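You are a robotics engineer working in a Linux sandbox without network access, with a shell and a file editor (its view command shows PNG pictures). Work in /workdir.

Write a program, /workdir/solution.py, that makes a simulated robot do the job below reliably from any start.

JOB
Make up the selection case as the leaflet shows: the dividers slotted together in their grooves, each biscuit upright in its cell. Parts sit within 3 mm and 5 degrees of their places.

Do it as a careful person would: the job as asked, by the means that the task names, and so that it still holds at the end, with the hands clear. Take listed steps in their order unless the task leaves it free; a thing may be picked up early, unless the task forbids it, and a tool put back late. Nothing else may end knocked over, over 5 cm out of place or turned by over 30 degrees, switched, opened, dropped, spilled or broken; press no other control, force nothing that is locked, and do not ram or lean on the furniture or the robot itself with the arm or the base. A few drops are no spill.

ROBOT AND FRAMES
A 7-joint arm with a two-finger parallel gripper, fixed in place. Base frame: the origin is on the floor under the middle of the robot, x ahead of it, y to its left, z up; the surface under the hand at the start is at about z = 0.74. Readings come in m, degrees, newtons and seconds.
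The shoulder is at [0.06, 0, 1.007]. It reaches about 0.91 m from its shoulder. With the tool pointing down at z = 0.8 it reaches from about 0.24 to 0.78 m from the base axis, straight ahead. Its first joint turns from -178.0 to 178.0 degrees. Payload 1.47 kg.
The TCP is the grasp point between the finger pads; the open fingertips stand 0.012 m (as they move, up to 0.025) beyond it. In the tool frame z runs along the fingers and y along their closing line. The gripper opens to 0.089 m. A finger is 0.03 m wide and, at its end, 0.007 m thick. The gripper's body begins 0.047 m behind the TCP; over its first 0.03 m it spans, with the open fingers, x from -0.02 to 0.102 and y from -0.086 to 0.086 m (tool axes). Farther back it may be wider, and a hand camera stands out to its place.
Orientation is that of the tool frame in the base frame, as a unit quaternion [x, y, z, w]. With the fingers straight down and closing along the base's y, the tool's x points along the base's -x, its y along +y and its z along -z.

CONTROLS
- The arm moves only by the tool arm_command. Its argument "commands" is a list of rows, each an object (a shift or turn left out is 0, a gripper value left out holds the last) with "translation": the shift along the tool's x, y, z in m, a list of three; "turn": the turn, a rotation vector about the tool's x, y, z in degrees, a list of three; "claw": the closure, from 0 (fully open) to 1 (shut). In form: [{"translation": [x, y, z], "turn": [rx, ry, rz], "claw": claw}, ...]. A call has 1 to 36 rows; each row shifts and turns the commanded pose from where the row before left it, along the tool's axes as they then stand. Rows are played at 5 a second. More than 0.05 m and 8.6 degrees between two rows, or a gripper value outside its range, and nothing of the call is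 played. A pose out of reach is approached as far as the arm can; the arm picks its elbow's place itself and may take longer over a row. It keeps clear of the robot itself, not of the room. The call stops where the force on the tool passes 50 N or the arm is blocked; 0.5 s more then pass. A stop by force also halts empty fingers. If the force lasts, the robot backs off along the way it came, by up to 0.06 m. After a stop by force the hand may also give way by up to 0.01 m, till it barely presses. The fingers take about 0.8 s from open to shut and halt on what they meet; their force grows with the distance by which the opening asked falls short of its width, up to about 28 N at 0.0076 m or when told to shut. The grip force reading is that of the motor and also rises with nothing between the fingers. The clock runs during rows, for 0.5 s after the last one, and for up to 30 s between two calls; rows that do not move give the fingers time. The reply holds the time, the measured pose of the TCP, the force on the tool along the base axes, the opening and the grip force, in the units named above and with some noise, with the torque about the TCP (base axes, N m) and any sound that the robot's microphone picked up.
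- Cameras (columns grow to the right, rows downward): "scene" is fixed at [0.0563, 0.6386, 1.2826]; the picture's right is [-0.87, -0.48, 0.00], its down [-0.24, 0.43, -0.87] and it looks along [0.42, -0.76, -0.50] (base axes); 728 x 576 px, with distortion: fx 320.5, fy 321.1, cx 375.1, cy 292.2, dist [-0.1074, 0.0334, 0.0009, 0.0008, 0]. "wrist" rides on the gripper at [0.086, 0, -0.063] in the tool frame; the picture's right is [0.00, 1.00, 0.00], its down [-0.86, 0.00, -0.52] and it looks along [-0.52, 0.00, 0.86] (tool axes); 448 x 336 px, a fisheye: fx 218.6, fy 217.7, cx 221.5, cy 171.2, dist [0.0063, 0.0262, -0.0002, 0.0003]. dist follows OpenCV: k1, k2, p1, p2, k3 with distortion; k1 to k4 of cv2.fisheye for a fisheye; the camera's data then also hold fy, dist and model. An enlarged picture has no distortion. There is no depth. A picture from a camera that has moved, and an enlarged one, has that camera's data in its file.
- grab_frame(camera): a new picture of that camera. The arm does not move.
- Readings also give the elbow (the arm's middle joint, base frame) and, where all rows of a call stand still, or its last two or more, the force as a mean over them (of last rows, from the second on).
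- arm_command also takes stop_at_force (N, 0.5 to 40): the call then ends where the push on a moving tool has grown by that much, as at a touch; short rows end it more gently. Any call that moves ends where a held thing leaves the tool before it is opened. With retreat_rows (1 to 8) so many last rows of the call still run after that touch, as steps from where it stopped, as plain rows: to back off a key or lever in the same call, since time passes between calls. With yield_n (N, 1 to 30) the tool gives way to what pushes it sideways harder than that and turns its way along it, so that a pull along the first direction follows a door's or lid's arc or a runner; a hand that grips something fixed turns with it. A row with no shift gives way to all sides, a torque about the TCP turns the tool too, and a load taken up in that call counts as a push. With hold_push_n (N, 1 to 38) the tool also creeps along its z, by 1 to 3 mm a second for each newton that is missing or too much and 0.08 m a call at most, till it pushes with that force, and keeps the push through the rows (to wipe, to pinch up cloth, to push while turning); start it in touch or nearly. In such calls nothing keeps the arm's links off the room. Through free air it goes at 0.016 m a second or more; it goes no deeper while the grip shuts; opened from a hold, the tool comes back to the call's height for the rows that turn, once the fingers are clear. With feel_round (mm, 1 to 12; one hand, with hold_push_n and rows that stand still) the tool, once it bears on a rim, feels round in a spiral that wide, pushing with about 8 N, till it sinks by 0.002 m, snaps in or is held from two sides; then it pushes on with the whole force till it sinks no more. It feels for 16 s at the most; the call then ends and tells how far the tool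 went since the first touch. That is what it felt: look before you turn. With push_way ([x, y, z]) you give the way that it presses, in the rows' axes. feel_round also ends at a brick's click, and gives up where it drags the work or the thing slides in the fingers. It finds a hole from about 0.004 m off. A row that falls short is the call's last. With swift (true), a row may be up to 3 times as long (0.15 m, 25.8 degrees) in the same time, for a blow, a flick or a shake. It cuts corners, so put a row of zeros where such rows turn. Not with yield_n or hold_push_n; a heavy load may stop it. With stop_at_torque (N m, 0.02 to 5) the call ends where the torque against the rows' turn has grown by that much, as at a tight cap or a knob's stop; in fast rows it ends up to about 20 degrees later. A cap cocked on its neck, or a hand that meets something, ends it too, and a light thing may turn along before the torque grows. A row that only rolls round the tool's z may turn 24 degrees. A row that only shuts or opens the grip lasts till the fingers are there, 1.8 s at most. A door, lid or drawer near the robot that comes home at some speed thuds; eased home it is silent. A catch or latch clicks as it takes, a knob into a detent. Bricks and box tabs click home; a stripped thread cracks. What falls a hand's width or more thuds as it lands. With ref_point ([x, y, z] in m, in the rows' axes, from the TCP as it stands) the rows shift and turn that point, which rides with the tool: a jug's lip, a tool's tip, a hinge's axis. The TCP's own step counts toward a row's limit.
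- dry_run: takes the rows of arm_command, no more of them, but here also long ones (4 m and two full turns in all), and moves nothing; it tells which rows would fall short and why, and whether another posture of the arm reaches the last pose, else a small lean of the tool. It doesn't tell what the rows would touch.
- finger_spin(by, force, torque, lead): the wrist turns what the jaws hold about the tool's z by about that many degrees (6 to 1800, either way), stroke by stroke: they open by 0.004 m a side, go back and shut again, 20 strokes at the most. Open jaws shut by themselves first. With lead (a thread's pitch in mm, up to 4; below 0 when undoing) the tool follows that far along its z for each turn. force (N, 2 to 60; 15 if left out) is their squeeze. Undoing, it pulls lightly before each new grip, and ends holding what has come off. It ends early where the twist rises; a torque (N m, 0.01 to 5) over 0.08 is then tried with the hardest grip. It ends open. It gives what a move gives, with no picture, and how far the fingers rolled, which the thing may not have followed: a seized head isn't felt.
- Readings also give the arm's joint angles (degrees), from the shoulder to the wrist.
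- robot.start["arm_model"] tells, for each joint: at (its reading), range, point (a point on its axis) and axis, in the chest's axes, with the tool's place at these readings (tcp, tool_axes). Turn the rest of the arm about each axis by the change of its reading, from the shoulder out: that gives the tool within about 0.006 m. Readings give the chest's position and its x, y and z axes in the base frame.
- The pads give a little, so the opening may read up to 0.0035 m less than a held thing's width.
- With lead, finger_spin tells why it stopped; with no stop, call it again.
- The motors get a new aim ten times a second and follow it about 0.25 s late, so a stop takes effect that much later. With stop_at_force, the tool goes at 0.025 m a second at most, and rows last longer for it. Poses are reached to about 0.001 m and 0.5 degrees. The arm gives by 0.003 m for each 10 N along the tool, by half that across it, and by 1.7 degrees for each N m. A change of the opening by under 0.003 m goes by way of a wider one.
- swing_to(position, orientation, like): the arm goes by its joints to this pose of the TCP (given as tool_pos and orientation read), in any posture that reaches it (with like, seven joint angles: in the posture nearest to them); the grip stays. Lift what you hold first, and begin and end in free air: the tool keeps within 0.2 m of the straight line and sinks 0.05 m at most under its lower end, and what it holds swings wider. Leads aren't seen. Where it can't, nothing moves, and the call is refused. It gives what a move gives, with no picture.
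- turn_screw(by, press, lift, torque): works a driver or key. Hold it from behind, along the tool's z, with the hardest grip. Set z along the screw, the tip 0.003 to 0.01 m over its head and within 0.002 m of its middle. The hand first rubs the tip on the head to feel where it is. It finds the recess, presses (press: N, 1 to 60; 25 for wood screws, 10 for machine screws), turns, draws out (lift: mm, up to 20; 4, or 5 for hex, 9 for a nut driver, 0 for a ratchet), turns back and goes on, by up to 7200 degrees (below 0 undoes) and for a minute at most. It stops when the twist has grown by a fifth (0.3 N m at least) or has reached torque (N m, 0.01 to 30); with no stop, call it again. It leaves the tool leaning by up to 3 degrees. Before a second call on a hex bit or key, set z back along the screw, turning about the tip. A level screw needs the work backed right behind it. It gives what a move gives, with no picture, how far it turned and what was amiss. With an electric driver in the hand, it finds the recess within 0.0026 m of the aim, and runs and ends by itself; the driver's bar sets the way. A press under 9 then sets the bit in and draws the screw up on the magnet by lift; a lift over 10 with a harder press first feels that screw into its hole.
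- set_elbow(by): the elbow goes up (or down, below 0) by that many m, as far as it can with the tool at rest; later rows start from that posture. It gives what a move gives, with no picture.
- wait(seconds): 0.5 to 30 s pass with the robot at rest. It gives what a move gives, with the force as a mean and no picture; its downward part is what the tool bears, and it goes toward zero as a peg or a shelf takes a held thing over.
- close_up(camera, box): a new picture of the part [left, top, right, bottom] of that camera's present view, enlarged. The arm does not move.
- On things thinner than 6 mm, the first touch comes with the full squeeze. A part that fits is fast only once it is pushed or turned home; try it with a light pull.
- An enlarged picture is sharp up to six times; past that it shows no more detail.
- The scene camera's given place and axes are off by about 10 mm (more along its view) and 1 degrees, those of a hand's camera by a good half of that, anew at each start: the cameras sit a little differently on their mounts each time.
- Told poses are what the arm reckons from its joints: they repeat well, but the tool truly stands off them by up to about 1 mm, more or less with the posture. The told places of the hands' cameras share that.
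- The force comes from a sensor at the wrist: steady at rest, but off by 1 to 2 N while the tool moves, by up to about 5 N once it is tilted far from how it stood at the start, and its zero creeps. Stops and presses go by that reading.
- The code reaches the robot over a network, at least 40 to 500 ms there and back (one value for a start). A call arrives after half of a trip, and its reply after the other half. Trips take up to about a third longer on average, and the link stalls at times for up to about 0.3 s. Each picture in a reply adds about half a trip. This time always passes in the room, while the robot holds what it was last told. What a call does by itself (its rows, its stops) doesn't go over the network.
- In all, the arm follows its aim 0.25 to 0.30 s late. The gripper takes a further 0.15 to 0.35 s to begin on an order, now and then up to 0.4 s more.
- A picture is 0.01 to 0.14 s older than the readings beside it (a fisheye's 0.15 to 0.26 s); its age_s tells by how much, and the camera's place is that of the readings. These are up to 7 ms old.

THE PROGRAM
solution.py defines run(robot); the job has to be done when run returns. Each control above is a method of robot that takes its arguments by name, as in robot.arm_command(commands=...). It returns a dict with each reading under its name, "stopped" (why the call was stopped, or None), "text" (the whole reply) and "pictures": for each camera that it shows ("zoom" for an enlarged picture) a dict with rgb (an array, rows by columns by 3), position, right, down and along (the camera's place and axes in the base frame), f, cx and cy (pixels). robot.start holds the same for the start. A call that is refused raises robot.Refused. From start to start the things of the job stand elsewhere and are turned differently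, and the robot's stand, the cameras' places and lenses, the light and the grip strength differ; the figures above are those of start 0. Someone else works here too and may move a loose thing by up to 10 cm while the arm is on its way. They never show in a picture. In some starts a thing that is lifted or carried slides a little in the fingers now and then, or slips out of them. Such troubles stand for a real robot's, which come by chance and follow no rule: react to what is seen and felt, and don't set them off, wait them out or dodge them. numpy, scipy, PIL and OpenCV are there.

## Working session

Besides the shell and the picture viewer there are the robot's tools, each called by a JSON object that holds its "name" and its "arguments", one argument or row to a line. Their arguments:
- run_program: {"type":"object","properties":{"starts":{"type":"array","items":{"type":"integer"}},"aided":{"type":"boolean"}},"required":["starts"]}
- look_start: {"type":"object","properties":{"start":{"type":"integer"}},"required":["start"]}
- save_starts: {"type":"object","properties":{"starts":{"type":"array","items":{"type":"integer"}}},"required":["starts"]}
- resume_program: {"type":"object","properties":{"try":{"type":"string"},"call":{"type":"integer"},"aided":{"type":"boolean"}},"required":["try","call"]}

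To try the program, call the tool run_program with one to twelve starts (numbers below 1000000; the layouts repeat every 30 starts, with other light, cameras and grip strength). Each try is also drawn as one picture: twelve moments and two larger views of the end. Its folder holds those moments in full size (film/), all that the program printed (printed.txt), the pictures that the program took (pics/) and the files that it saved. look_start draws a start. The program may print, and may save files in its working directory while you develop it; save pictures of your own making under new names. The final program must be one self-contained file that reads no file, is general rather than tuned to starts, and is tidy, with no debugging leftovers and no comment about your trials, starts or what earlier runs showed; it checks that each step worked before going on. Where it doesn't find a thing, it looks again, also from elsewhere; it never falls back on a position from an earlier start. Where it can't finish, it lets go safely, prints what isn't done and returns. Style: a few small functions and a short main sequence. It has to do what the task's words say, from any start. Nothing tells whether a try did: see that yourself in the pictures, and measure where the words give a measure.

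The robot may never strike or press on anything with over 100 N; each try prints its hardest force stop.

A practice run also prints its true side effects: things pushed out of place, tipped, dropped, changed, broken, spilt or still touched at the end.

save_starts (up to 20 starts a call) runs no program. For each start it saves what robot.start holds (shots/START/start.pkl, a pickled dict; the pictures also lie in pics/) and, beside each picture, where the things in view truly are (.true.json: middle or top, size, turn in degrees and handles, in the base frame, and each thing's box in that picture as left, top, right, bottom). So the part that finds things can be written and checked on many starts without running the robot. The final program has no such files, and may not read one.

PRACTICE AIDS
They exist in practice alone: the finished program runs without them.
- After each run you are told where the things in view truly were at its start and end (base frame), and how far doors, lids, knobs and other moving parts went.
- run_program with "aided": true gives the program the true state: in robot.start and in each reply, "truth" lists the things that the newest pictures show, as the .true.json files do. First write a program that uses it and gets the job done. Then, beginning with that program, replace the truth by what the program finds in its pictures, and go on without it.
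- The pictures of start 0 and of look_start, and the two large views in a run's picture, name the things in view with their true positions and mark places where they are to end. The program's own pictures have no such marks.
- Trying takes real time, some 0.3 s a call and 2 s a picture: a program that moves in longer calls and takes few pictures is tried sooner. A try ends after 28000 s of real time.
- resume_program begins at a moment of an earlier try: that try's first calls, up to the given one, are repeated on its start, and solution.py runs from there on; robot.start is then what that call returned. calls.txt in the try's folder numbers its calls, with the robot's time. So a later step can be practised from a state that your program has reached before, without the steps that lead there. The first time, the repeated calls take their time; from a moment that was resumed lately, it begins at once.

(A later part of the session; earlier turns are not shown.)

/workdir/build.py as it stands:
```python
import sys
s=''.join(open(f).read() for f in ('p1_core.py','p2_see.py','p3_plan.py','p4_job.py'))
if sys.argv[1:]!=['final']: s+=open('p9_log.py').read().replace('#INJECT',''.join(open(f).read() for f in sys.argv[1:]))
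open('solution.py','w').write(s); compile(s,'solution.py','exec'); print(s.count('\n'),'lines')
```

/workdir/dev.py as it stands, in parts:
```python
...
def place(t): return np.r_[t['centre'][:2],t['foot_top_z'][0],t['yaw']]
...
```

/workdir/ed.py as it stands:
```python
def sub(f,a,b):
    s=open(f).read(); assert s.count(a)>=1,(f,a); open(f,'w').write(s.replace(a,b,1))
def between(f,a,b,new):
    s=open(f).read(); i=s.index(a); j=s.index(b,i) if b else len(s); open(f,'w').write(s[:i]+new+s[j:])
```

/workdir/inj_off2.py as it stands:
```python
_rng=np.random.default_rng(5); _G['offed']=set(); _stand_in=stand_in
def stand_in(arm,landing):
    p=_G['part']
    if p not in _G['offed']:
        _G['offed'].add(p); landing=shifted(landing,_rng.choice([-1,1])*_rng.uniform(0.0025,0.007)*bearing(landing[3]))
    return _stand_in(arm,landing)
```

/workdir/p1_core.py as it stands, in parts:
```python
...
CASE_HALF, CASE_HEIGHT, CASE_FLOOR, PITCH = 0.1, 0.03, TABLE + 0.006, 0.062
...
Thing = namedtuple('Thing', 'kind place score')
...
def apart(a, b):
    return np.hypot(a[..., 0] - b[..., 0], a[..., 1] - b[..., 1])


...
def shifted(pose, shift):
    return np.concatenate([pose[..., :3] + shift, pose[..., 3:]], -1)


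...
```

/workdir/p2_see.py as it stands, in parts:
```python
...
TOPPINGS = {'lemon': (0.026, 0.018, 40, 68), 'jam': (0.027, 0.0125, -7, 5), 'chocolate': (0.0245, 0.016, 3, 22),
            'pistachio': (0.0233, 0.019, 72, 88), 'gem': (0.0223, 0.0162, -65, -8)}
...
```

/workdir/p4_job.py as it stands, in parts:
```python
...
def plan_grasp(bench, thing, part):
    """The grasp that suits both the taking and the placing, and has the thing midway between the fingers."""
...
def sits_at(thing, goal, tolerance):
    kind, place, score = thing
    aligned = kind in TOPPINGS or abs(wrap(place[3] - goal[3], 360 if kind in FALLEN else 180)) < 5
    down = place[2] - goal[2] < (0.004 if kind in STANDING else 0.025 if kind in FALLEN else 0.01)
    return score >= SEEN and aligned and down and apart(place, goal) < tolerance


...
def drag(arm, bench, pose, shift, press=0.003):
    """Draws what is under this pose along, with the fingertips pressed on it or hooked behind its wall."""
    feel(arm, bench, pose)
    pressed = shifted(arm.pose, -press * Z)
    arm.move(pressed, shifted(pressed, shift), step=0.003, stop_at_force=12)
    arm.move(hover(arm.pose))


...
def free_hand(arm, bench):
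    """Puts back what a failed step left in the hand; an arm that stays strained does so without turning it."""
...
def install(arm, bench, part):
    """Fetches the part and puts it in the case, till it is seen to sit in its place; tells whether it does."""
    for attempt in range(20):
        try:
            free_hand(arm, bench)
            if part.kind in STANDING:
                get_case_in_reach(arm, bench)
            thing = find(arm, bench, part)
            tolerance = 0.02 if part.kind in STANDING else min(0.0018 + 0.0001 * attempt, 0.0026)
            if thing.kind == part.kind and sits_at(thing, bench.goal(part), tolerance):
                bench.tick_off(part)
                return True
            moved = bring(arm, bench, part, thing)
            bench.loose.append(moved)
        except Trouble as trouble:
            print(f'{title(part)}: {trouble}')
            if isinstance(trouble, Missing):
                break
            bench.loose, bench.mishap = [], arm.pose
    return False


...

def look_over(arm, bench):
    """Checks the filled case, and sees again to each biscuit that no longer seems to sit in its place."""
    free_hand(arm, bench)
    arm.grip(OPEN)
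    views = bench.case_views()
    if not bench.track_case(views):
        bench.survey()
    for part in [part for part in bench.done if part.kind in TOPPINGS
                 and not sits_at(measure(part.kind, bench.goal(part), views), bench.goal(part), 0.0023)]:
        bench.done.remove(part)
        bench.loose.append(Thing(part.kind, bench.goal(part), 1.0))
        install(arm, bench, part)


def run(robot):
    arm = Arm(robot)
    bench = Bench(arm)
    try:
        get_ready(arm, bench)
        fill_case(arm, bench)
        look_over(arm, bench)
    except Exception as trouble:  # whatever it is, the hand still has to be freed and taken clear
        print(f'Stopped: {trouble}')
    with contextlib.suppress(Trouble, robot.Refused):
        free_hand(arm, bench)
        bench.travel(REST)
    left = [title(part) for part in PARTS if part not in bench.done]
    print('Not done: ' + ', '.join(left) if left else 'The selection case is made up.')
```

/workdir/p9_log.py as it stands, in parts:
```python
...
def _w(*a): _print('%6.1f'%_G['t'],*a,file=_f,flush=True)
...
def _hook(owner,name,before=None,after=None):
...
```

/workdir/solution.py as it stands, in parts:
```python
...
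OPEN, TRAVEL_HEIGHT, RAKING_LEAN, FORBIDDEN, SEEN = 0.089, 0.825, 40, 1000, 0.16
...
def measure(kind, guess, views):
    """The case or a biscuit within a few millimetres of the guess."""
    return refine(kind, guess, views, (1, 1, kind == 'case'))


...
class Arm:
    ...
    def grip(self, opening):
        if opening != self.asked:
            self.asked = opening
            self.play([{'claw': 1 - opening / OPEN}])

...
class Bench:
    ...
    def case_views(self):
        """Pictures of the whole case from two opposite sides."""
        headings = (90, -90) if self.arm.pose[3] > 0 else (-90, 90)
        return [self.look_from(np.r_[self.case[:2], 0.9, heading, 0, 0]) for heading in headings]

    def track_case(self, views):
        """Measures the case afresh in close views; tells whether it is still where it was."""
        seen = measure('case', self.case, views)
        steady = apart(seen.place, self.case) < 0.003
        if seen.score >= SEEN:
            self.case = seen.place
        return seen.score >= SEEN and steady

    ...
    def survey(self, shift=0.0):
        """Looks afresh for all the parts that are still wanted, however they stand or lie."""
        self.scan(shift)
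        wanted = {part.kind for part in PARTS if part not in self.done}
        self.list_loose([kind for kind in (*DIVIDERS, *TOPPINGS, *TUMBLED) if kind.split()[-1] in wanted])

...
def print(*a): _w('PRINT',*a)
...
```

{"name": "run_program", "arguments": {
  "starts": [571,572],
  "aided": true
}}

```text
start 571: the program ran to its end; ended at 3490 s after 2486 calls; force stops 0; side effects: none; picture: runs/064_start571/film.png
truly, at the start (base frame, m): selection case middle [0.594, 0.262, 0.755], turned -94.0 degrees; cream divider middle [0.533, 0.494, 0.76], turned -97.0 degrees; cream divider middle [0.572, 0.489, 0.76], turned -97.0 degrees; black divider middle [0.612, 0.484, 0.76], turned -97.0 degrees; black divider middle [0.652, 0.48, 0.76], turned -97.0 degrees; iced gem middle [0.428, 0.309, 0.754], turned 7.0 degrees; chocolate cup middle [0.356, 0.217, 0.754], turned -145.0 degrees; pistachio macaron middle [0.508, 0.075, 0.757], turned 169.0 degrees; jam drop middle [0.587, -0.146, 0.754], turned -158.0 degrees; lemon round middle [0.729, -0.124, 0.754], turned 49.0 degrees; jam drop middle [0.374, 0.059, 0.754], turned -135.0 degrees; pistachio macaron middle [0.764, -0.036, 0.754], turned 180.0 degrees; chocolate cup middle [0.434, -0.073, 0.754], turned -74.0 degrees; iced gem middle [0.607, 0.052, 0.757], turned 152.0 degrees; baking tray middle [0.593, -0.002, 0.744], turned -90.0 degrees
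truly, at the end (base frame, m): selection case middle [0.596, 0.263, 0.755], turned -94.0 degrees; cream divider middle [0.565, 0.265, 0.758], turned -94.0 degrees; cream divider middle [0.627, 0.261, 0.758], turned -94.0 degrees; black divider middle [0.594, 0.232, 0.758], turned 176.0 degrees; black divider middle [0.598, 0.294, 0.758], turned 176.0 degrees; iced gem middle [0.538, 0.328, 0.759], turned 7.0 degrees; chocolate cup middle [0.657, 0.259, 0.759], turned -149.0 degrees; pistachio macaron middle [0.532, 0.207, 0.759], turned 165.0 degrees; jam drop middle [0.599, 0.325, 0.759], turned -162.0 degrees; lemon round middle [0.596, 0.258, 0.759], turned 46.0 degrees; jam drop middle [0.592, 0.201, 0.759], turned -138.0 degrees; pistachio macaron middle [0.663, 0.326, 0.759], turned -163.0 degrees; chocolate cup middle [0.534, 0.267, 0.759], turned -81.0 degrees; iced gem middle [0.654, 0.197, 0.759], turned 147.0 degrees; baking tray middle [0.593, -0.002, 0.744], turned -90.0 degrees

start 572: the program ran to its end; ended at 3624 s after 2415 calls; force stops 0; side effects: none; picture: runs/064_start572/film.png
truly, at the start (base frame, m): selection case middle [0.611, 0.048, 0.755], turned -77.0 degrees; cream divider middle [0.566, 0.282, 0.76], turned -85.0 degrees; cream divider middle [0.605, 0.286, 0.76], turned -85.0 degrees; black divider middle [0.645, 0.289, 0.76], turned -85.0 degrees; black divider middle [0.685, 0.293, 0.76], turned -85.0 degrees; iced gem middle [0.369, -0.186, 0.754], turned -41.0 degrees; chocolate cup middle [0.398, -0.309, 0.754], turned -53.0 degrees; pistachio macaron middle [0.536, -0.273, 0.757], turned 110.0 degrees; jam drop middle [0.416, -0.095, 0.754], turned 74.0 degrees; lemon round middle [0.63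, -0.284, 0.757], turned -7.0 degrees; jam drop middle [0.856, -0.208, 0.754], turned 109.0 degrees; pistachio macaron middle [0.428, 0.125, 0.754], turned -31.0 degrees; chocolate cup middle [0.443, 0.034, 0.754], turned 13.0 degrees; iced gem middle [0.596, -0.198, 0.757], turned 102.0 degrees; baking tray middle [0.593, -0.202, 0.744], turned -90.0 degrees
truly, at the end (base frame, m): selection case middle [0.613, 0.048, 0.755], turned -77.0 degrees; cream divider middle [0.582, 0.042, 0.758], turned -77.0 degrees; cream divider middle [0.643, 0.055, 0.758], turned -77.0 degrees; black divider middle [0.619, 0.018, 0.758], turned -167.0 degrees; black divider middle [0.606, 0.079, 0.758], turned 12.0 degrees; iced gem middle [0.688, 0.002, 0.759], turned -23.0 degrees; chocolate cup middle [0.553, 0.035, 0.759], turned -42.0 degrees; pistachio macaron middle [0.661, 0.117, 0.759], turned 116.0 degrees; jam drop middle [0.627, -0.013, 0.759], turned 88.0 degrees; lemon round middle [0.611, 0.054, 0.759], turned 67.0 degrees; jam drop middle [0.599, 0.11, 0.759], turned 159.0 degrees; pistachio macaron middle [0.567, -0.029, 0.759], turned -19.0 degrees; chocolate cup middle [0.674, 0.064, 0.759], turned 25.0 degrees; iced gem middle [0.539, 0.095, 0.759], turned 114.0 degrees; baking tray middle [0.593, -0.202, 0.744], turned -90.0 degrees; selection leaflet middle [0.848, 0.055, 0.873], turned -90.0 degrees
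```

```bash
cd /workdir && awk '$1>=190' runs/064_start571/trace.txt | grep -E "SITS|dragged|lower" | head -16 | cut -c1-120; for k in jam chocolate pistachio gem; do grep -A2 "SITS False $k" runs/064_start571/trace.txt | grep -v '^--' | head -9 | cut -c1-100; done
```

```text
 195.4    lower [ 0.2  0.3 -0.2] [-0.2, -0.6, -0.4]
 201.9   SITS False lemon [-5.7 -0.8  1.5] s0.43
 208.2    lower [ 0.2 -0.8 29.8] [-0.1, 0.1, 0.6]
 209.6    dragged [-0.2  0.5  0.1] [0.0, -0.3, -0.3]
 215.9   SITS False lemon [-5.1 -1.1  0.3] s0.41
 222.3    lower [ 0.8 -0.1 29.7] [-0.6, -0.2, 0.8]
 223.7    dragged [-0.4 -0.1  0.2] [-0.2, -0.4, -0.1]
 230.0   SITS False lemon [-5.7 -0.7  1.2] s0.44
 236.2    lower [ 0.6 -0.5 29.7] [-0.6, -0.4, 0.9]
 237.6    dragged [-0.2  0.1  0.2] [-0.1, -0.2, -0.3]
 243.7   SITS False lemon [-5.1 -0.9  0.7] s0.43
 250.4    lower [ 0.3 -0.7 29.6] [0.0, -0.5, 0.1]
 251.8    dragged [-0.5  0.7  0.2] [-0.1, -0.3, -0.2]
 257.9   SITS False lemon [-5.4 -1.1  1. ] s0.43
 264.6    lower [ 0.  -0.5 29.7] [0.0, -0.2, 0.5]
 266.0    dragged [0.1 0.4 0.2] [0.0, -0.4, -0.1]
 495.1   SITS False jam [-5.5 -1.3  1.6] s0.30
 495.1   DRAG
 501.2    lower [ 1.4  0.1 29.8] [0.0, -0.1, 0.3]
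 508.6   SITS False jam [-5.2 -1.3  0.5] s0.30
 508.6   DRAG
 515.3    lower [ 0.5 -0.2 29.7] [-0.2, -0.7, 0.5]
 522.6   SITS False jam [-4.9 -1.2 -0.1] s0.31
 522.6   DRAG
 529.1    lower [ 0.5  0.2 29.6] [0.2, -0.4, 0.0]
1088.4   SITS False chocolate [ 4.2 -1.7 -0.4] s0.54
1088.4   DRAG
1095.1    lower [ 0.1  0.1 29.5] [0.1, -0.5, 0.7]
1102.8   SITS False chocolate [ 4.4 -1.7 -0.7] s0.55
1102.8   DRAG
1108.9    lower [ 0.6 -0.2 29.8] [0.2, -0.3, 0.7]
1116.5   SITS False chocolate [ 4.5 -1.7 -0.8] s0.54
1116.5   DRAG
1122.8    lower [ 0.3 -0.6 29.7] [-0.1, -0.4, 0.8]
1675.6   SITS False pistachio [ 2.3 -1.2  1.5] s0.29
1675.6   DRAG
1682.0    lower [ 0.3  0.1 29.6] [-0.3, -0.6, 1.7]
1689.4   SITS False pistachio [ 2.1 -1.3  2.2] s0.30
1689.4   DRAG
1695.5    lower [-0.3 -0.2 29.7] [0.0, -0.4, 0.9]
1738.4   SITS False pistachio [ 4.1 -0.8  4.2] s0.32
1738.4   DRAG
1744.5    lower [ 0.5  0.2 29.9] [-0.2, -0.5, 1.1]
2029.0   SITS False gem [-3.3  0.1 -0.3] s0.31
2029.0   DRAG
2035.9    lower [ 0.2  0.5 29.9] [-0.3, -0.6, 1.0]
2043.7   SITS False gem [-3.7 -0.1  1.1] s0.33
2043.7   DRAG
2049.8    lower [-0.1 -0.1 29.7] [-0.2, -0.5, 1.3]
2057.2   SITS False gem [-3.5 -0.2  0.2] s0.32
2057.2   DRAG
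2063.8    lower [-0.1  0.  29.8] [-0.1, -0.5, 0.9]
```

```bash
cd /workdir && cat > inj_slide.py <<'EOF'
_bring=bring; _G['slid']=[]
def bring(arm,bench,part,thing):
    goal=bench.goal(part)
    if thing.kind in TOPPINGS and apart(thing.place,goal)<0.015 and thing.place[2]<CASE_FLOOR+0.01 and _G['slid'].count(part)<2:
        _G['slid'].append(part)
        g=plan_grasp(bench,thing,part); shift=(goal-thing.place)[:3]*[1,1,0]
        drag(arm,bench,shifted(g,-shift),shift,press=0.002); _w('PRINT slid')
        return Thing(part.kind,goal,1.0)
    return _bring(arm,bench,part,thing)
_hook(Arm,'move',after=lambda r,a,*x,**k:k.get('stop_at_force')==12 and _w('   dragged',((a.pose-x[-1])[:3]*1e3).round(1),a.reading['ft_force']))
EOF
python3 build.py inj_off2.py inj_slide.py
```

```text
1351 lines
```

{"name": "run_program", "arguments": {
  "starts": [571,572],
  "aided": true
}}

```text
start 571: the program ran to its end; ended at 970 s after 674 calls; force stops 0; side effects: none; picture: runs/065_start571/film.png
truly, at the start (base frame, m): selection case middle [0.594, 0.262, 0.755], turned -94.0 degrees; cream divider middle [0.533, 0.494, 0.76], turned -97.0 degrees; cream divider middle [0.572, 0.489, 0.76], turned -97.0 degrees; black divider middle [0.612, 0.484, 0.76], turned -97.0 degrees; black divider middle [0.652, 0.48, 0.76], turned -97.0 degrees; iced gem middle [0.428, 0.309, 0.754], turned 7.0 degrees; chocolate cup middle [0.356, 0.217, 0.754], turned -145.0 degrees; pistachio macaron middle [0.508, 0.075, 0.757], turned 169.0 degrees; jam drop middle [0.587, -0.146, 0.754], turned -158.0 degrees; lemon round middle [0.729, -0.124, 0.754], turned 49.0 degrees; jam drop middle [0.374, 0.059, 0.754], turned -135.0 degrees; pistachio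 macaron middle [0.764, -0.036, 0.754], turned 180.0 degrees; chocolate cup middle [0.434, -0.073, 0.754], turned -74.0 degrees; iced gem middle [0.607, 0.052, 0.757], turned 152.0 degrees; baking tray middle [0.593, -0.002, 0.744], turned -90.0 degrees
truly, at the end (base frame, m): selection case middle [0.594, 0.263, 0.755], turned -94.0 degrees; cream divider middle [0.563, 0.265, 0.758], turned -94.0 degrees; cream divider middle [0.626, 0.261, 0.758], turned -94.0 degrees; black divider middle [0.592, 0.232, 0.758], turned 176.0 degrees; black divider middle [0.596, 0.294, 0.758], turned 176.0 degrees; iced gem middle [0.537, 0.328, 0.759], turned 5.0 degrees; chocolate cup middle [0.656, 0.26, 0.759], turned -149.0 degrees; pistachio macaron middle [0.528, 0.205, 0.759], turned 165.0 degrees; jam drop middle [0.599, 0.324, 0.759], turned -162.0 degrees; lemon round middle [0.594, 0.262, 0.759], turned 45.0 degrees; jam drop middle [0.59, 0.202, 0.759], turned -139.0 degrees; pistachio macaron middle [0.661, 0.321, 0.759], turned -164.0 degrees; chocolate cup middle [0.532, 0.267, 0.759], turned -81.0 degrees; iced gem middle [0.652, 0.197, 0.759], turned 147.0 degrees; baking tray middle [0.593, -0.002, 0.744], turned -90.0 degrees

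start 572: the program ran to its end; ended at 1441 s after 939 calls; force stops 0; side effects: none; picture: runs/065_start572/film.png
truly, at the start (base frame, m): selection case middle [0.611, 0.048, 0.755], turned -77.0 degrees; cream divider middle [0.566, 0.282, 0.76], turned -85.0 degrees; cream divider middle [0.605, 0.286, 0.76], turned -85.0 degrees; black divider middle [0.645, 0.289, 0.76], turned -85.0 degrees; black divider middle [0.685, 0.293, 0.76], turned -85.0 degrees; iced gem middle [0.369, -0.186, 0.754], turned -41.0 degrees; chocolate cup middle [0.398, -0.309, 0.754], turned -53.0 degrees; pistachio macaron middle [0.536, -0.273, 0.757], turned 110.0 degrees; jam drop middle [0.416, -0.095, 0.754], turned 74.0 degrees; lemon round middle [0.63, -0.284, 0.757], turned -7.0 degrees; jam drop middle [0.856, -0.208, 0.754], turned 109.0 degrees; pistachio macaron middle [0.428, 0.125, 0.754], turned -31.0 degrees; chocolate cup middle [0.443, 0.034, 0.754], turned 13.0 degrees; iced gem middle [0.596, -0.198, 0.757], turned 102.0 degrees; baking tray middle [0.593, -0.202, 0.744], turned -90.0 degrees
truly, at the end (base frame, m): selection case middle [0.612, 0.048, 0.755], turned -78.0 degrees; cream divider middle [0.582, 0.041, 0.758], turned -78.0 degrees; cream divider middle [0.643, 0.054, 0.758], turned -78.0 degrees; black divider middle [0.619, 0.018, 0.758], turned -168.0 degrees; black divider middle [0.606, 0.078, 0.758], turned 12.0 degrees; iced gem middle [0.687, 0.001, 0.759], turned -21.0 degrees; chocolate cup middle [0.676, 0.062, 0.759], turned -63.0 degrees; pistachio macaron middle [0.66, 0.122, 0.759], turned 120.0 degrees; jam drop middle [0.599, 0.108, 0.759], turned 93.0 degrees; lemon round middle [0.613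, 0.047, 0.759], turned -21.0 degrees; jam drop middle [0.626, -0.013, 0.759], turned 120.0 degrees; pistachio macaron middle [0.567, -0.028, 0.759], turned 43.0 degrees; chocolate cup middle [0.552, 0.035, 0.759], turned 24.0 degrees; iced gem middle [0.539, 0.095, 0.759], turned 118.0 degrees; baking tray middle [0.593, -0.202, 0.744], turned -90.0 degrees; selection leaflet middle [0.848, 0.055, 0.873], turned -90.0 degrees
```

```bash
cd /workdir && for f in runs/065*/trace.txt; do awk '$1>=190' $f | sed '/LOOK_OVER/q' | grep -E "SITS|dragged|picked|INSTALL" | sed -E 's/^ *[0-9.]+ +//; s/ s0\..*//; s/picked.*/P/; s/dragged \[[^]]*\]/F/; s/SITS (True|False) [a-z]+//; s/INSTALL.*/@/' | tr -s ' ' | tr '\n' ' ' | tr '@' '\n'; echo; grep END $f; done
```

```text
 [-4.9 -2.3 -0.2] F [0.0, -2.7, 3.4]  [-5.6 -2.3 0.8] F [-0.4, -1.1, 3.6]  [-5.5 -2.3 0.7] P  [-0.3 -0.1 -0.2] 
 P  [-4.8 -1.4 -0.7] F [-1.2, -1.8, 3.9]  [-4.2 -1.3 0.2] F [-0.5, -2.2, 3.8]  [-4.6 -1.6 -0.6] P  [ 1.3 -0.9 -0.2] 
 P  [-3.4 0.3 0.8] F [-0.6, -2.1, 3.4]  [-3.3 0.1 0.9] F [-1.0, -2.1, 3.2]  [-3.2 0.1 0.6] P  [-0.6 -0. 0.7] 
 P  [-3.9 -0.3 0. ] F [-0.3, -2.7, 3.9]  [-4.2 0.1 -0.1] F [-1.0, -3.1, 4.4]  [-4.3 -0.1 -0.5] P  [0.3 0.9 0.7] 
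 P  [1.6 1.2 0. ] F [-1.2, 0.3, 2.6]  [ 1.4 1.2 -0.5] 
 P  [-2.3 1.1 2.4] F [-1.4, -2.4, 3.8]  [-2.9 1.2 2.8] F [-1.6, -2.4, 4.1]  [-3. 1.2 1.5] P  [0.1 0.7 1.9] 
 P  [ 4.2 -0.4 2.1] F [-0.2, 1.0, 3.0]  [ 3.8 -0.3 3.5] F [0.0, 0.7, 3.0]  [ 4.4 -0.4 2.3] P  [ 0.1 -0.3 2.8] 
 P  [-3.3 -0.3 0.2] F [-0.3, -2.0, 3.8]  [-3.3 -0.5 0.2] F [0.3, -2.6, 3.9]  [-3.1 -0.3 0.2] P  [-0.8 -0.6 0.5] 
 P  [ 6.2 -0.5 0. ] F [0.3, 0.9, 2.9]  [ 6.3 -0.5 -0. ] F [0.0, 1.4, 3.0]  [ 6.4 -0.7 -0.4] P  [ 0.7 -0.3 -0.3] 
 969.5 END [0.2 1.1 0.2 0.2 1.  0.9 1.1 0.4 1.3 0.5 1.  1.3 0.5] tilt 0.0 cpu 30
 [-1.2 -6.7 1.1] F [2.0, 0.0, 3.8]  [-0.6 -6.2 -0.3] F [1.5, 0.7, 3.4]  [-1. -6.6 1. ] P  [-0.7 0.2 0.7] 
 P P  [3.9 0.8 0.3] F [-1.2, 1.9, 4.3]  [4.1 0.6 1.1] F [-0.9, 2.6, 4.3]  [4.1 0.8 0.7] P  [-0. 0.3 0.7] 
 P  [ 2.8 -0.1 1.1] F [-0.4, 1.7, 3.4]  [ 3.2 -0.1 1. ] F [-1.0, 1.9, 4.3]  [ 2.8 -0.5 0.3] P  [0.7 0.5 0.8] 
 P  [-4.1 2. 0.3] F [-1.4, -2.0, 4.7]  [-4.3 1.8 0.6] F [-1.1, -1.7, 4.7]  [-4.6 1.9 -0.8] P  [0.9 0.6 0.3] 
 P  [ 0.1 -1.9 -0.7] 
 P  [-1.7 -0.5 3.9] 
 P  [-5.2 0. 4.3] F [0.1, -0.9, 3.5]  [-5.9 -0.1 2.7] F [-0.7, -0.9, 4.0]  [-5.3 -0.2 3.6]  [-6.4 0.5 2.9]  [-6.8 -1.6 1.7]  [-6.7 -1.4 2.2] P  [0.9 0.3 3.4] 
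 P  [ 2.8 0.1 -0.7] F [-1.6, 1.9, 4.4]  [ 3.2 -0.3 -0. ] F [-0.7, 2.2, 4.1]  [ 2.7 0.2 -0.9]  [ 3.4 -0. -0.2]  [ 3.4 -2.2 -0.6]  [3. 0.2 0.3] P  [ 0.6 -0.1 -1. ] 
 P  [-6.4 0.7 1.5] F [-0.1, -2.0, 3.2]  [-6.5 0.7 1. ] F [0.0, -1.9, 3.5]  [-7. 0.7 -0.3]  [-8.3 -2.3 -1. ]  [-8.5 -2.1 -0.3] P  [0.6 0.3 0.7] 
1441.1 END [0.6 0.8 0.5 0.6 1.4 1.2 0.7 0.7 3.5 3.7 0.5 0.9 1.6] tilt 0.0 cpu 69
```

```bash
cd /workdir && f=runs/065_start572/trace.txt; grep -B2 -E "SITS True (chocolate \[ 0.1|pistachio \[-1.7)" $f | cut -c1-140; sed -n '/LOOK_OVER/,$p' $f | cut -c1-140; grep " cal" $f; grep -h END runs/059*/trace.txt runs/06[0-3]*/trace.txt | sed 's/.*\[//; s/\].*//' | awk '{for(i=5;i<=13;i++) if($i<9){n++; if($i>2.0)a++; if($i>2.4)b++; if($i>2.9)c++}} END{print n,a,b,c}'
```

```text
 681.6   measure 97 approach case [  0.612    0.0473   0.74   102.6   ] s0.29 err [1.  0.3 0. ] dyaw 0.6 tilt 0
 681.6   tri 97 chocolate [0.6744 0.0613 0.7453 0.    ] s0.48 err [ 0.4  0.3 -0.7] dyaw 0.0 tilt 0
 681.6   SITS True chocolate [ 0.1 -1.9 -0.7] s0.48
--
 718.0   measure 103 approach case [  0.6113   0.0473   0.74   102.7   ] s0.41 err [0.3 0.3 0. ] dyaw 0.7 tilt 0
 718.0   tri 103 pistachio [ 0.5653 -0.0283  0.7499  0.    ] s0.40 err [-0.7  0.7  3.9] dyaw -0.0 tilt 0
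 718.0   SITS True pistachio [-1.7 -0.5  3.9] s0.40
1369.8   LOOK_OVER
1379.9   measure 196 look_over case [  0.6126   0.0477   0.74   102.35  ] s0.37 err [ 0.6 -0.3  0. ] dyaw 0.4 tilt 0
1379.9   measure 196 look_over lemon [  0.6131   0.0474   0.746  102.35  ] s0.43 err [0.1 0.4 0. ] dyaw -0.0 tilt 0
1379.9   SITS True lemon [-0.4 -0.5  0. ] s0.43
1379.9   measure 196 look_over jam [  0.6255  -0.0134   0.746  102.35  ] s0.35 err [-0.5 -0.4  0. ] dyaw -0.0 tilt 0
1379.9   SITS True jam [-0.5  0.4  0. ] s0.35
1379.9   measure 196 look_over jam [  0.5989   0.1087   0.746  102.35  ] s0.35 err [-0.1  0.7  0. ] dyaw 0.0 tilt 0
1379.9   SITS True jam [0.5 0.3 0. ] s0.35
1379.9   measure 196 look_over chocolate [  0.5517   0.0351   0.746  102.35  ] s0.39 err [-0.3  0.1  0. ] dyaw 0.0 tilt 0
1379.9   SITS True chocolate [0.7 0.2 0. ] s0.39
1379.9   measure 196 look_over chocolate [  0.6755   0.0617   0.746  102.35  ] s0.36 err [-0.5 -0.3  0. ] dyaw -0.0 tilt 0
1379.9   SITS False chocolate [ 0.2 -2.5  0. ] s0.36
1379.9   measure 196 look_over pistachio [  0.5667  -0.0286   0.746  102.35  ] s0.32 err [-0.3 -0.6  0. ] dyaw 0.0 tilt 0
1379.9   SITS False pistachio [-2.7 -0.9  0. ] s0.32
1379.9   measure 196 look_over pistachio [  0.6603   0.1221   0.746  102.35  ] s0.34 err [0.3 0.1 0. ] dyaw -0.0 tilt 0
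1379.9   SITS True pistachio [ 0.5 -0.5  0. ] s0.34
1379.9   measure 196 look_over gem [  0.5391   0.0958   0.746  102.35  ] s0.26 err [0.1 0.8 0. ] dyaw -0.0 tilt 0
1379.9   SITS True gem [ 0.7 -0.5  0. ] s0.26
1379.9   measure 196 look_over gem [  0.6868   0.001    0.746  102.35  ] s0.20 err [-0.2  0.   0. ] dyaw -0.0 tilt 0
1379.9   SITS True gem [ 0.5 -0.5  0. ] s0.20
1379.9 INSTALL ('chocolate', 0, -1, 0, 0.746)
1383.8   sight 197 chocolate [0.6755 0.0619 0.746  0.    ] s0.54 err [-0.5 -0.1  0. ] dyaw 0.0 tilt 0
1387.7   measure 198 approach case [  0.6134   0.0474   0.74   102.6   ] s0.25 err [ 1.4 -0.6  0. ] dyaw 0.6 tilt 0
1387.7   tri 198 chocolate [0.6755 0.0619 0.7447 0.    ] s0.55 err [-0.5 -0.1 -1.3] dyaw 0.0 tilt 0
1387.7   SITS False chocolate [ 0.6 -1.8 -1.3] s0.55
1387.7   DRAG
1394.3    lower [-0.   0.6 29.3] [-0.6, -0.2, 0.5]
1395.7    dragged [0.3 0.3 1.7] [-0.1, 0.8, 3.1]
1397.2 PRINT slid
1400.3   sight 199 chocolate [0.6758 0.0617 0.746  0.    ] s0.48 err [-0.2 -0.3  0. ] dyaw 0.0 tilt 0
1402.2   measure 200 approach case [  0.6135   0.0477   0.74   102.35  ] s0.29 err [ 1.5 -0.3  0. ] dyaw 0.4 tilt 0
1402.2   tri 200 chocolate [0.6755 0.0616 0.7442 0.    ] s0.47 err [-0.5 -0.4 -1.8] dyaw 0.0 tilt 0
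1402.2   SITS True chocolate [ 0.4 -1.5 -1.8] s0.47
1402.2 INSTALL ('pistachio', -1, 1, 0, 0.746)
1404.8   sight 201 pistachio [ 0.5671 -0.0291  0.746   0.    ] s0.42 err [ 0.1 -1.1  0. ] dyaw -0.0 tilt 0
1408.8   measure 202 approach case [  0.613    0.0474   0.74   102.25  ] s0.38 err [ 1.  -0.6  0. ] dyaw 0.2 tilt 0
1408.8   tri 202 pistachio [ 0.5674 -0.029   0.748   0.    ] s0.40 err [ 0.4 -1.   2. ] dyaw -0.0 tilt 0
1408.8   SITS False pistachio [-3.  -1.2  2. ] s0.40
1408.8   DRAG
1415.5    lower [ 0.1 -0.2 29.1] [-0.4, -0.1, 0.8]
1417.1    dragged [ 0.3 -0.7  1.8] [0.5, -0.7, 3.4]
1418.6 PRINT slid
1421.7   sight 203 pistachio [ 0.5673 -0.0287  0.746   0.    ] s0.44 err [ 0.3 -0.7  0. ] dyaw -0.0 tilt 0
1423.7   measure 204 approach case [  0.6128   0.0476   0.74   102.5   ] s0.40 err [ 0.8 -0.4  0. ] dyaw 0.5 tilt 0
1423.7   tri 204 pistachio [ 0.5669 -0.0281  0.7495  0.    ] s0.40 err [-0.1 -0.1  3.5] dyaw -0.0 tilt 0
1423.7   SITS False pistachio [-1.9 -0.9  3.5] s0.40
1423.7   DRAG
1430.2    lower [ 0.1 -0.3 28.9] [-0.3, 0.1, 0.8]
1431.6    dragged [ 1.1 -0.6  2. ] [0.9, -0.6, 2.9]
1433.1 PRINT slid
1436.4   sight 205 pistachio [ 0.5669 -0.0286  0.746   0.    ] s0.44 err [-0.1 -0.6  0. ] dyaw -0.0 tilt 0
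1438.4   measure 206 approach case [  0.613    0.0476   0.74   102.4   ] s0.41 err [ 1.  -0.4  0. ] dyaw 0.4 tilt 0
1438.4   tri 206 pistachio [ 0.5666 -0.0278  0.7493  0.    ] s0.40 err [-0.4  0.2  3.3] dyaw -0.0 tilt 0
1438.4   SITS True pistachio [-1.6 -0.5  3.3] s0.40
1441.1 PRINT The selection case is made up.
1441.1 END [0.6 0.8 0.5 0.6 1.4 1.2 0.7 0.7 3.5 3.7 0.5 0.9 1.6] tilt 0.0 cpu 69
  26.3 cal (array([ 0.0006, -0.0071, -0.0052,  0.0011,  0.0044, -0.0083]), array([  0.6109,   0.0483,   0.74  , 102.5112]))
315 12 3 
```

```bash
cd /workdir && cat > e9.py <<'EOF'
from ed import *
sub('p4_job.py','min(0.0018 + 0.0001 * attempt, 0.0026)','min(0.0016 + 0.0001 * attempt, 0.0026)')
between('p4_job.py','def look_over','def run(robot)','''def look_over(arm, bench):
    """Checks the filled case, and sees again to each biscuit that seems off its place; tells whether none did."""
    free_hand(arm, bench)
    arm.grip(OPEN)
    views = bench.case_views()
    if not bench.track_case(views):
        bench.survey()
    doubtful = [part for part in bench.done if part.kind in TOPPINGS
                and not sits_at(measure(part.kind, bench.goal(part), views), bench.goal(part), 0.0022)]
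    for part in doubtful:
        bench.done.remove(part)
        bench.loose.append(Thing(part.kind, bench.goal(part), 1.0))
        install(arm, bench, part)
    return not doubtful


''')
sub('p4_job.py',"        look_over(arm, bench)\n","        for _ in range(3):\n            if look_over(arm, bench):\n                break\n")
EOF
python3 e9.py && python3 build.py final && cp solution.py final_v4.py && mkdir -p old7 && cp p[1-4]_*.py old7/ && awk 'length>120' solution.py; grep -nE "open\(|pickle|truth|print\(" solution.py; python3 -m pyflakes solution.py 2>&1 | head -3; python3 - <<'EOF'
import re,ast
s=open('solution.py').read(); t=ast.parse(s)
names={n.name for n in ast.walk(t) if isinstance(n,(ast.FunctionDef,ast.ClassDef))}|{n.id for n in ast.walk(t) if isinstance(n,ast.Name)}
print([n for n in names if len(re.findall(r'\b'+n+r'\b',s))<2])
EOF
cat judge.py; md5sum solution.py
```

```text
1268 lines
1213:            print(f'{title(part)}: {trouble}')
1263:        print(f'Stopped: {trouble}')
1268:    print('Not done: ' + ', '.join(left) if left else 'The selection case is made up.')
python3.13: No module named pyflakes
['isinstance', 'float', 'next']
import re,sys,numpy as np
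P=[('cream',0,.5,0),('cream',0,-.5,0),('black',.5,0,90),('black',-.5,0,90),('lemon',0,0,0),('jam',-1,0,0),('jam',1,0,0),('choc',0,1,0),('choc',0,-1,0),('pist',-1,1,0),('pist',1,-1,0),('gem',1,1,0),('gem',-1,-1,0)]
for line in sys.stdin:
    if not line.strip(): continue
    name,rest=line.split(':'); T=[(w[0],np.array(w[1:],float)) for w in map(str.split,rest.split(';'))]
    c=T[0][1]; a=np.radians(c[3]); u,v=np.array([np.cos(a),np.sin(a)]),np.array([-np.sin(a),np.cos(a)]); E=[];Y=[]
    for k,i,j,t in P:
        g=np.r_[c[:2]+62*(i*u+j*v),758 if k in('cream','black') else 759]
        d,q=min(((np.linalg.norm(q[:3]-g),tuple(q)) for n,q in T if n==k),default=(99,None)); E.append(d if d<30 else np.nan)
        if q and len(q)>3: Y.append(abs((q[3]-c[3]-t+90)%180-90))
    print(name,np.round(E,1),'max',np.nanmax(E).round(1),'yaw',max(Y))
5ba539ccfcc04f24d02404d6c9b70bd1  solution.py
```

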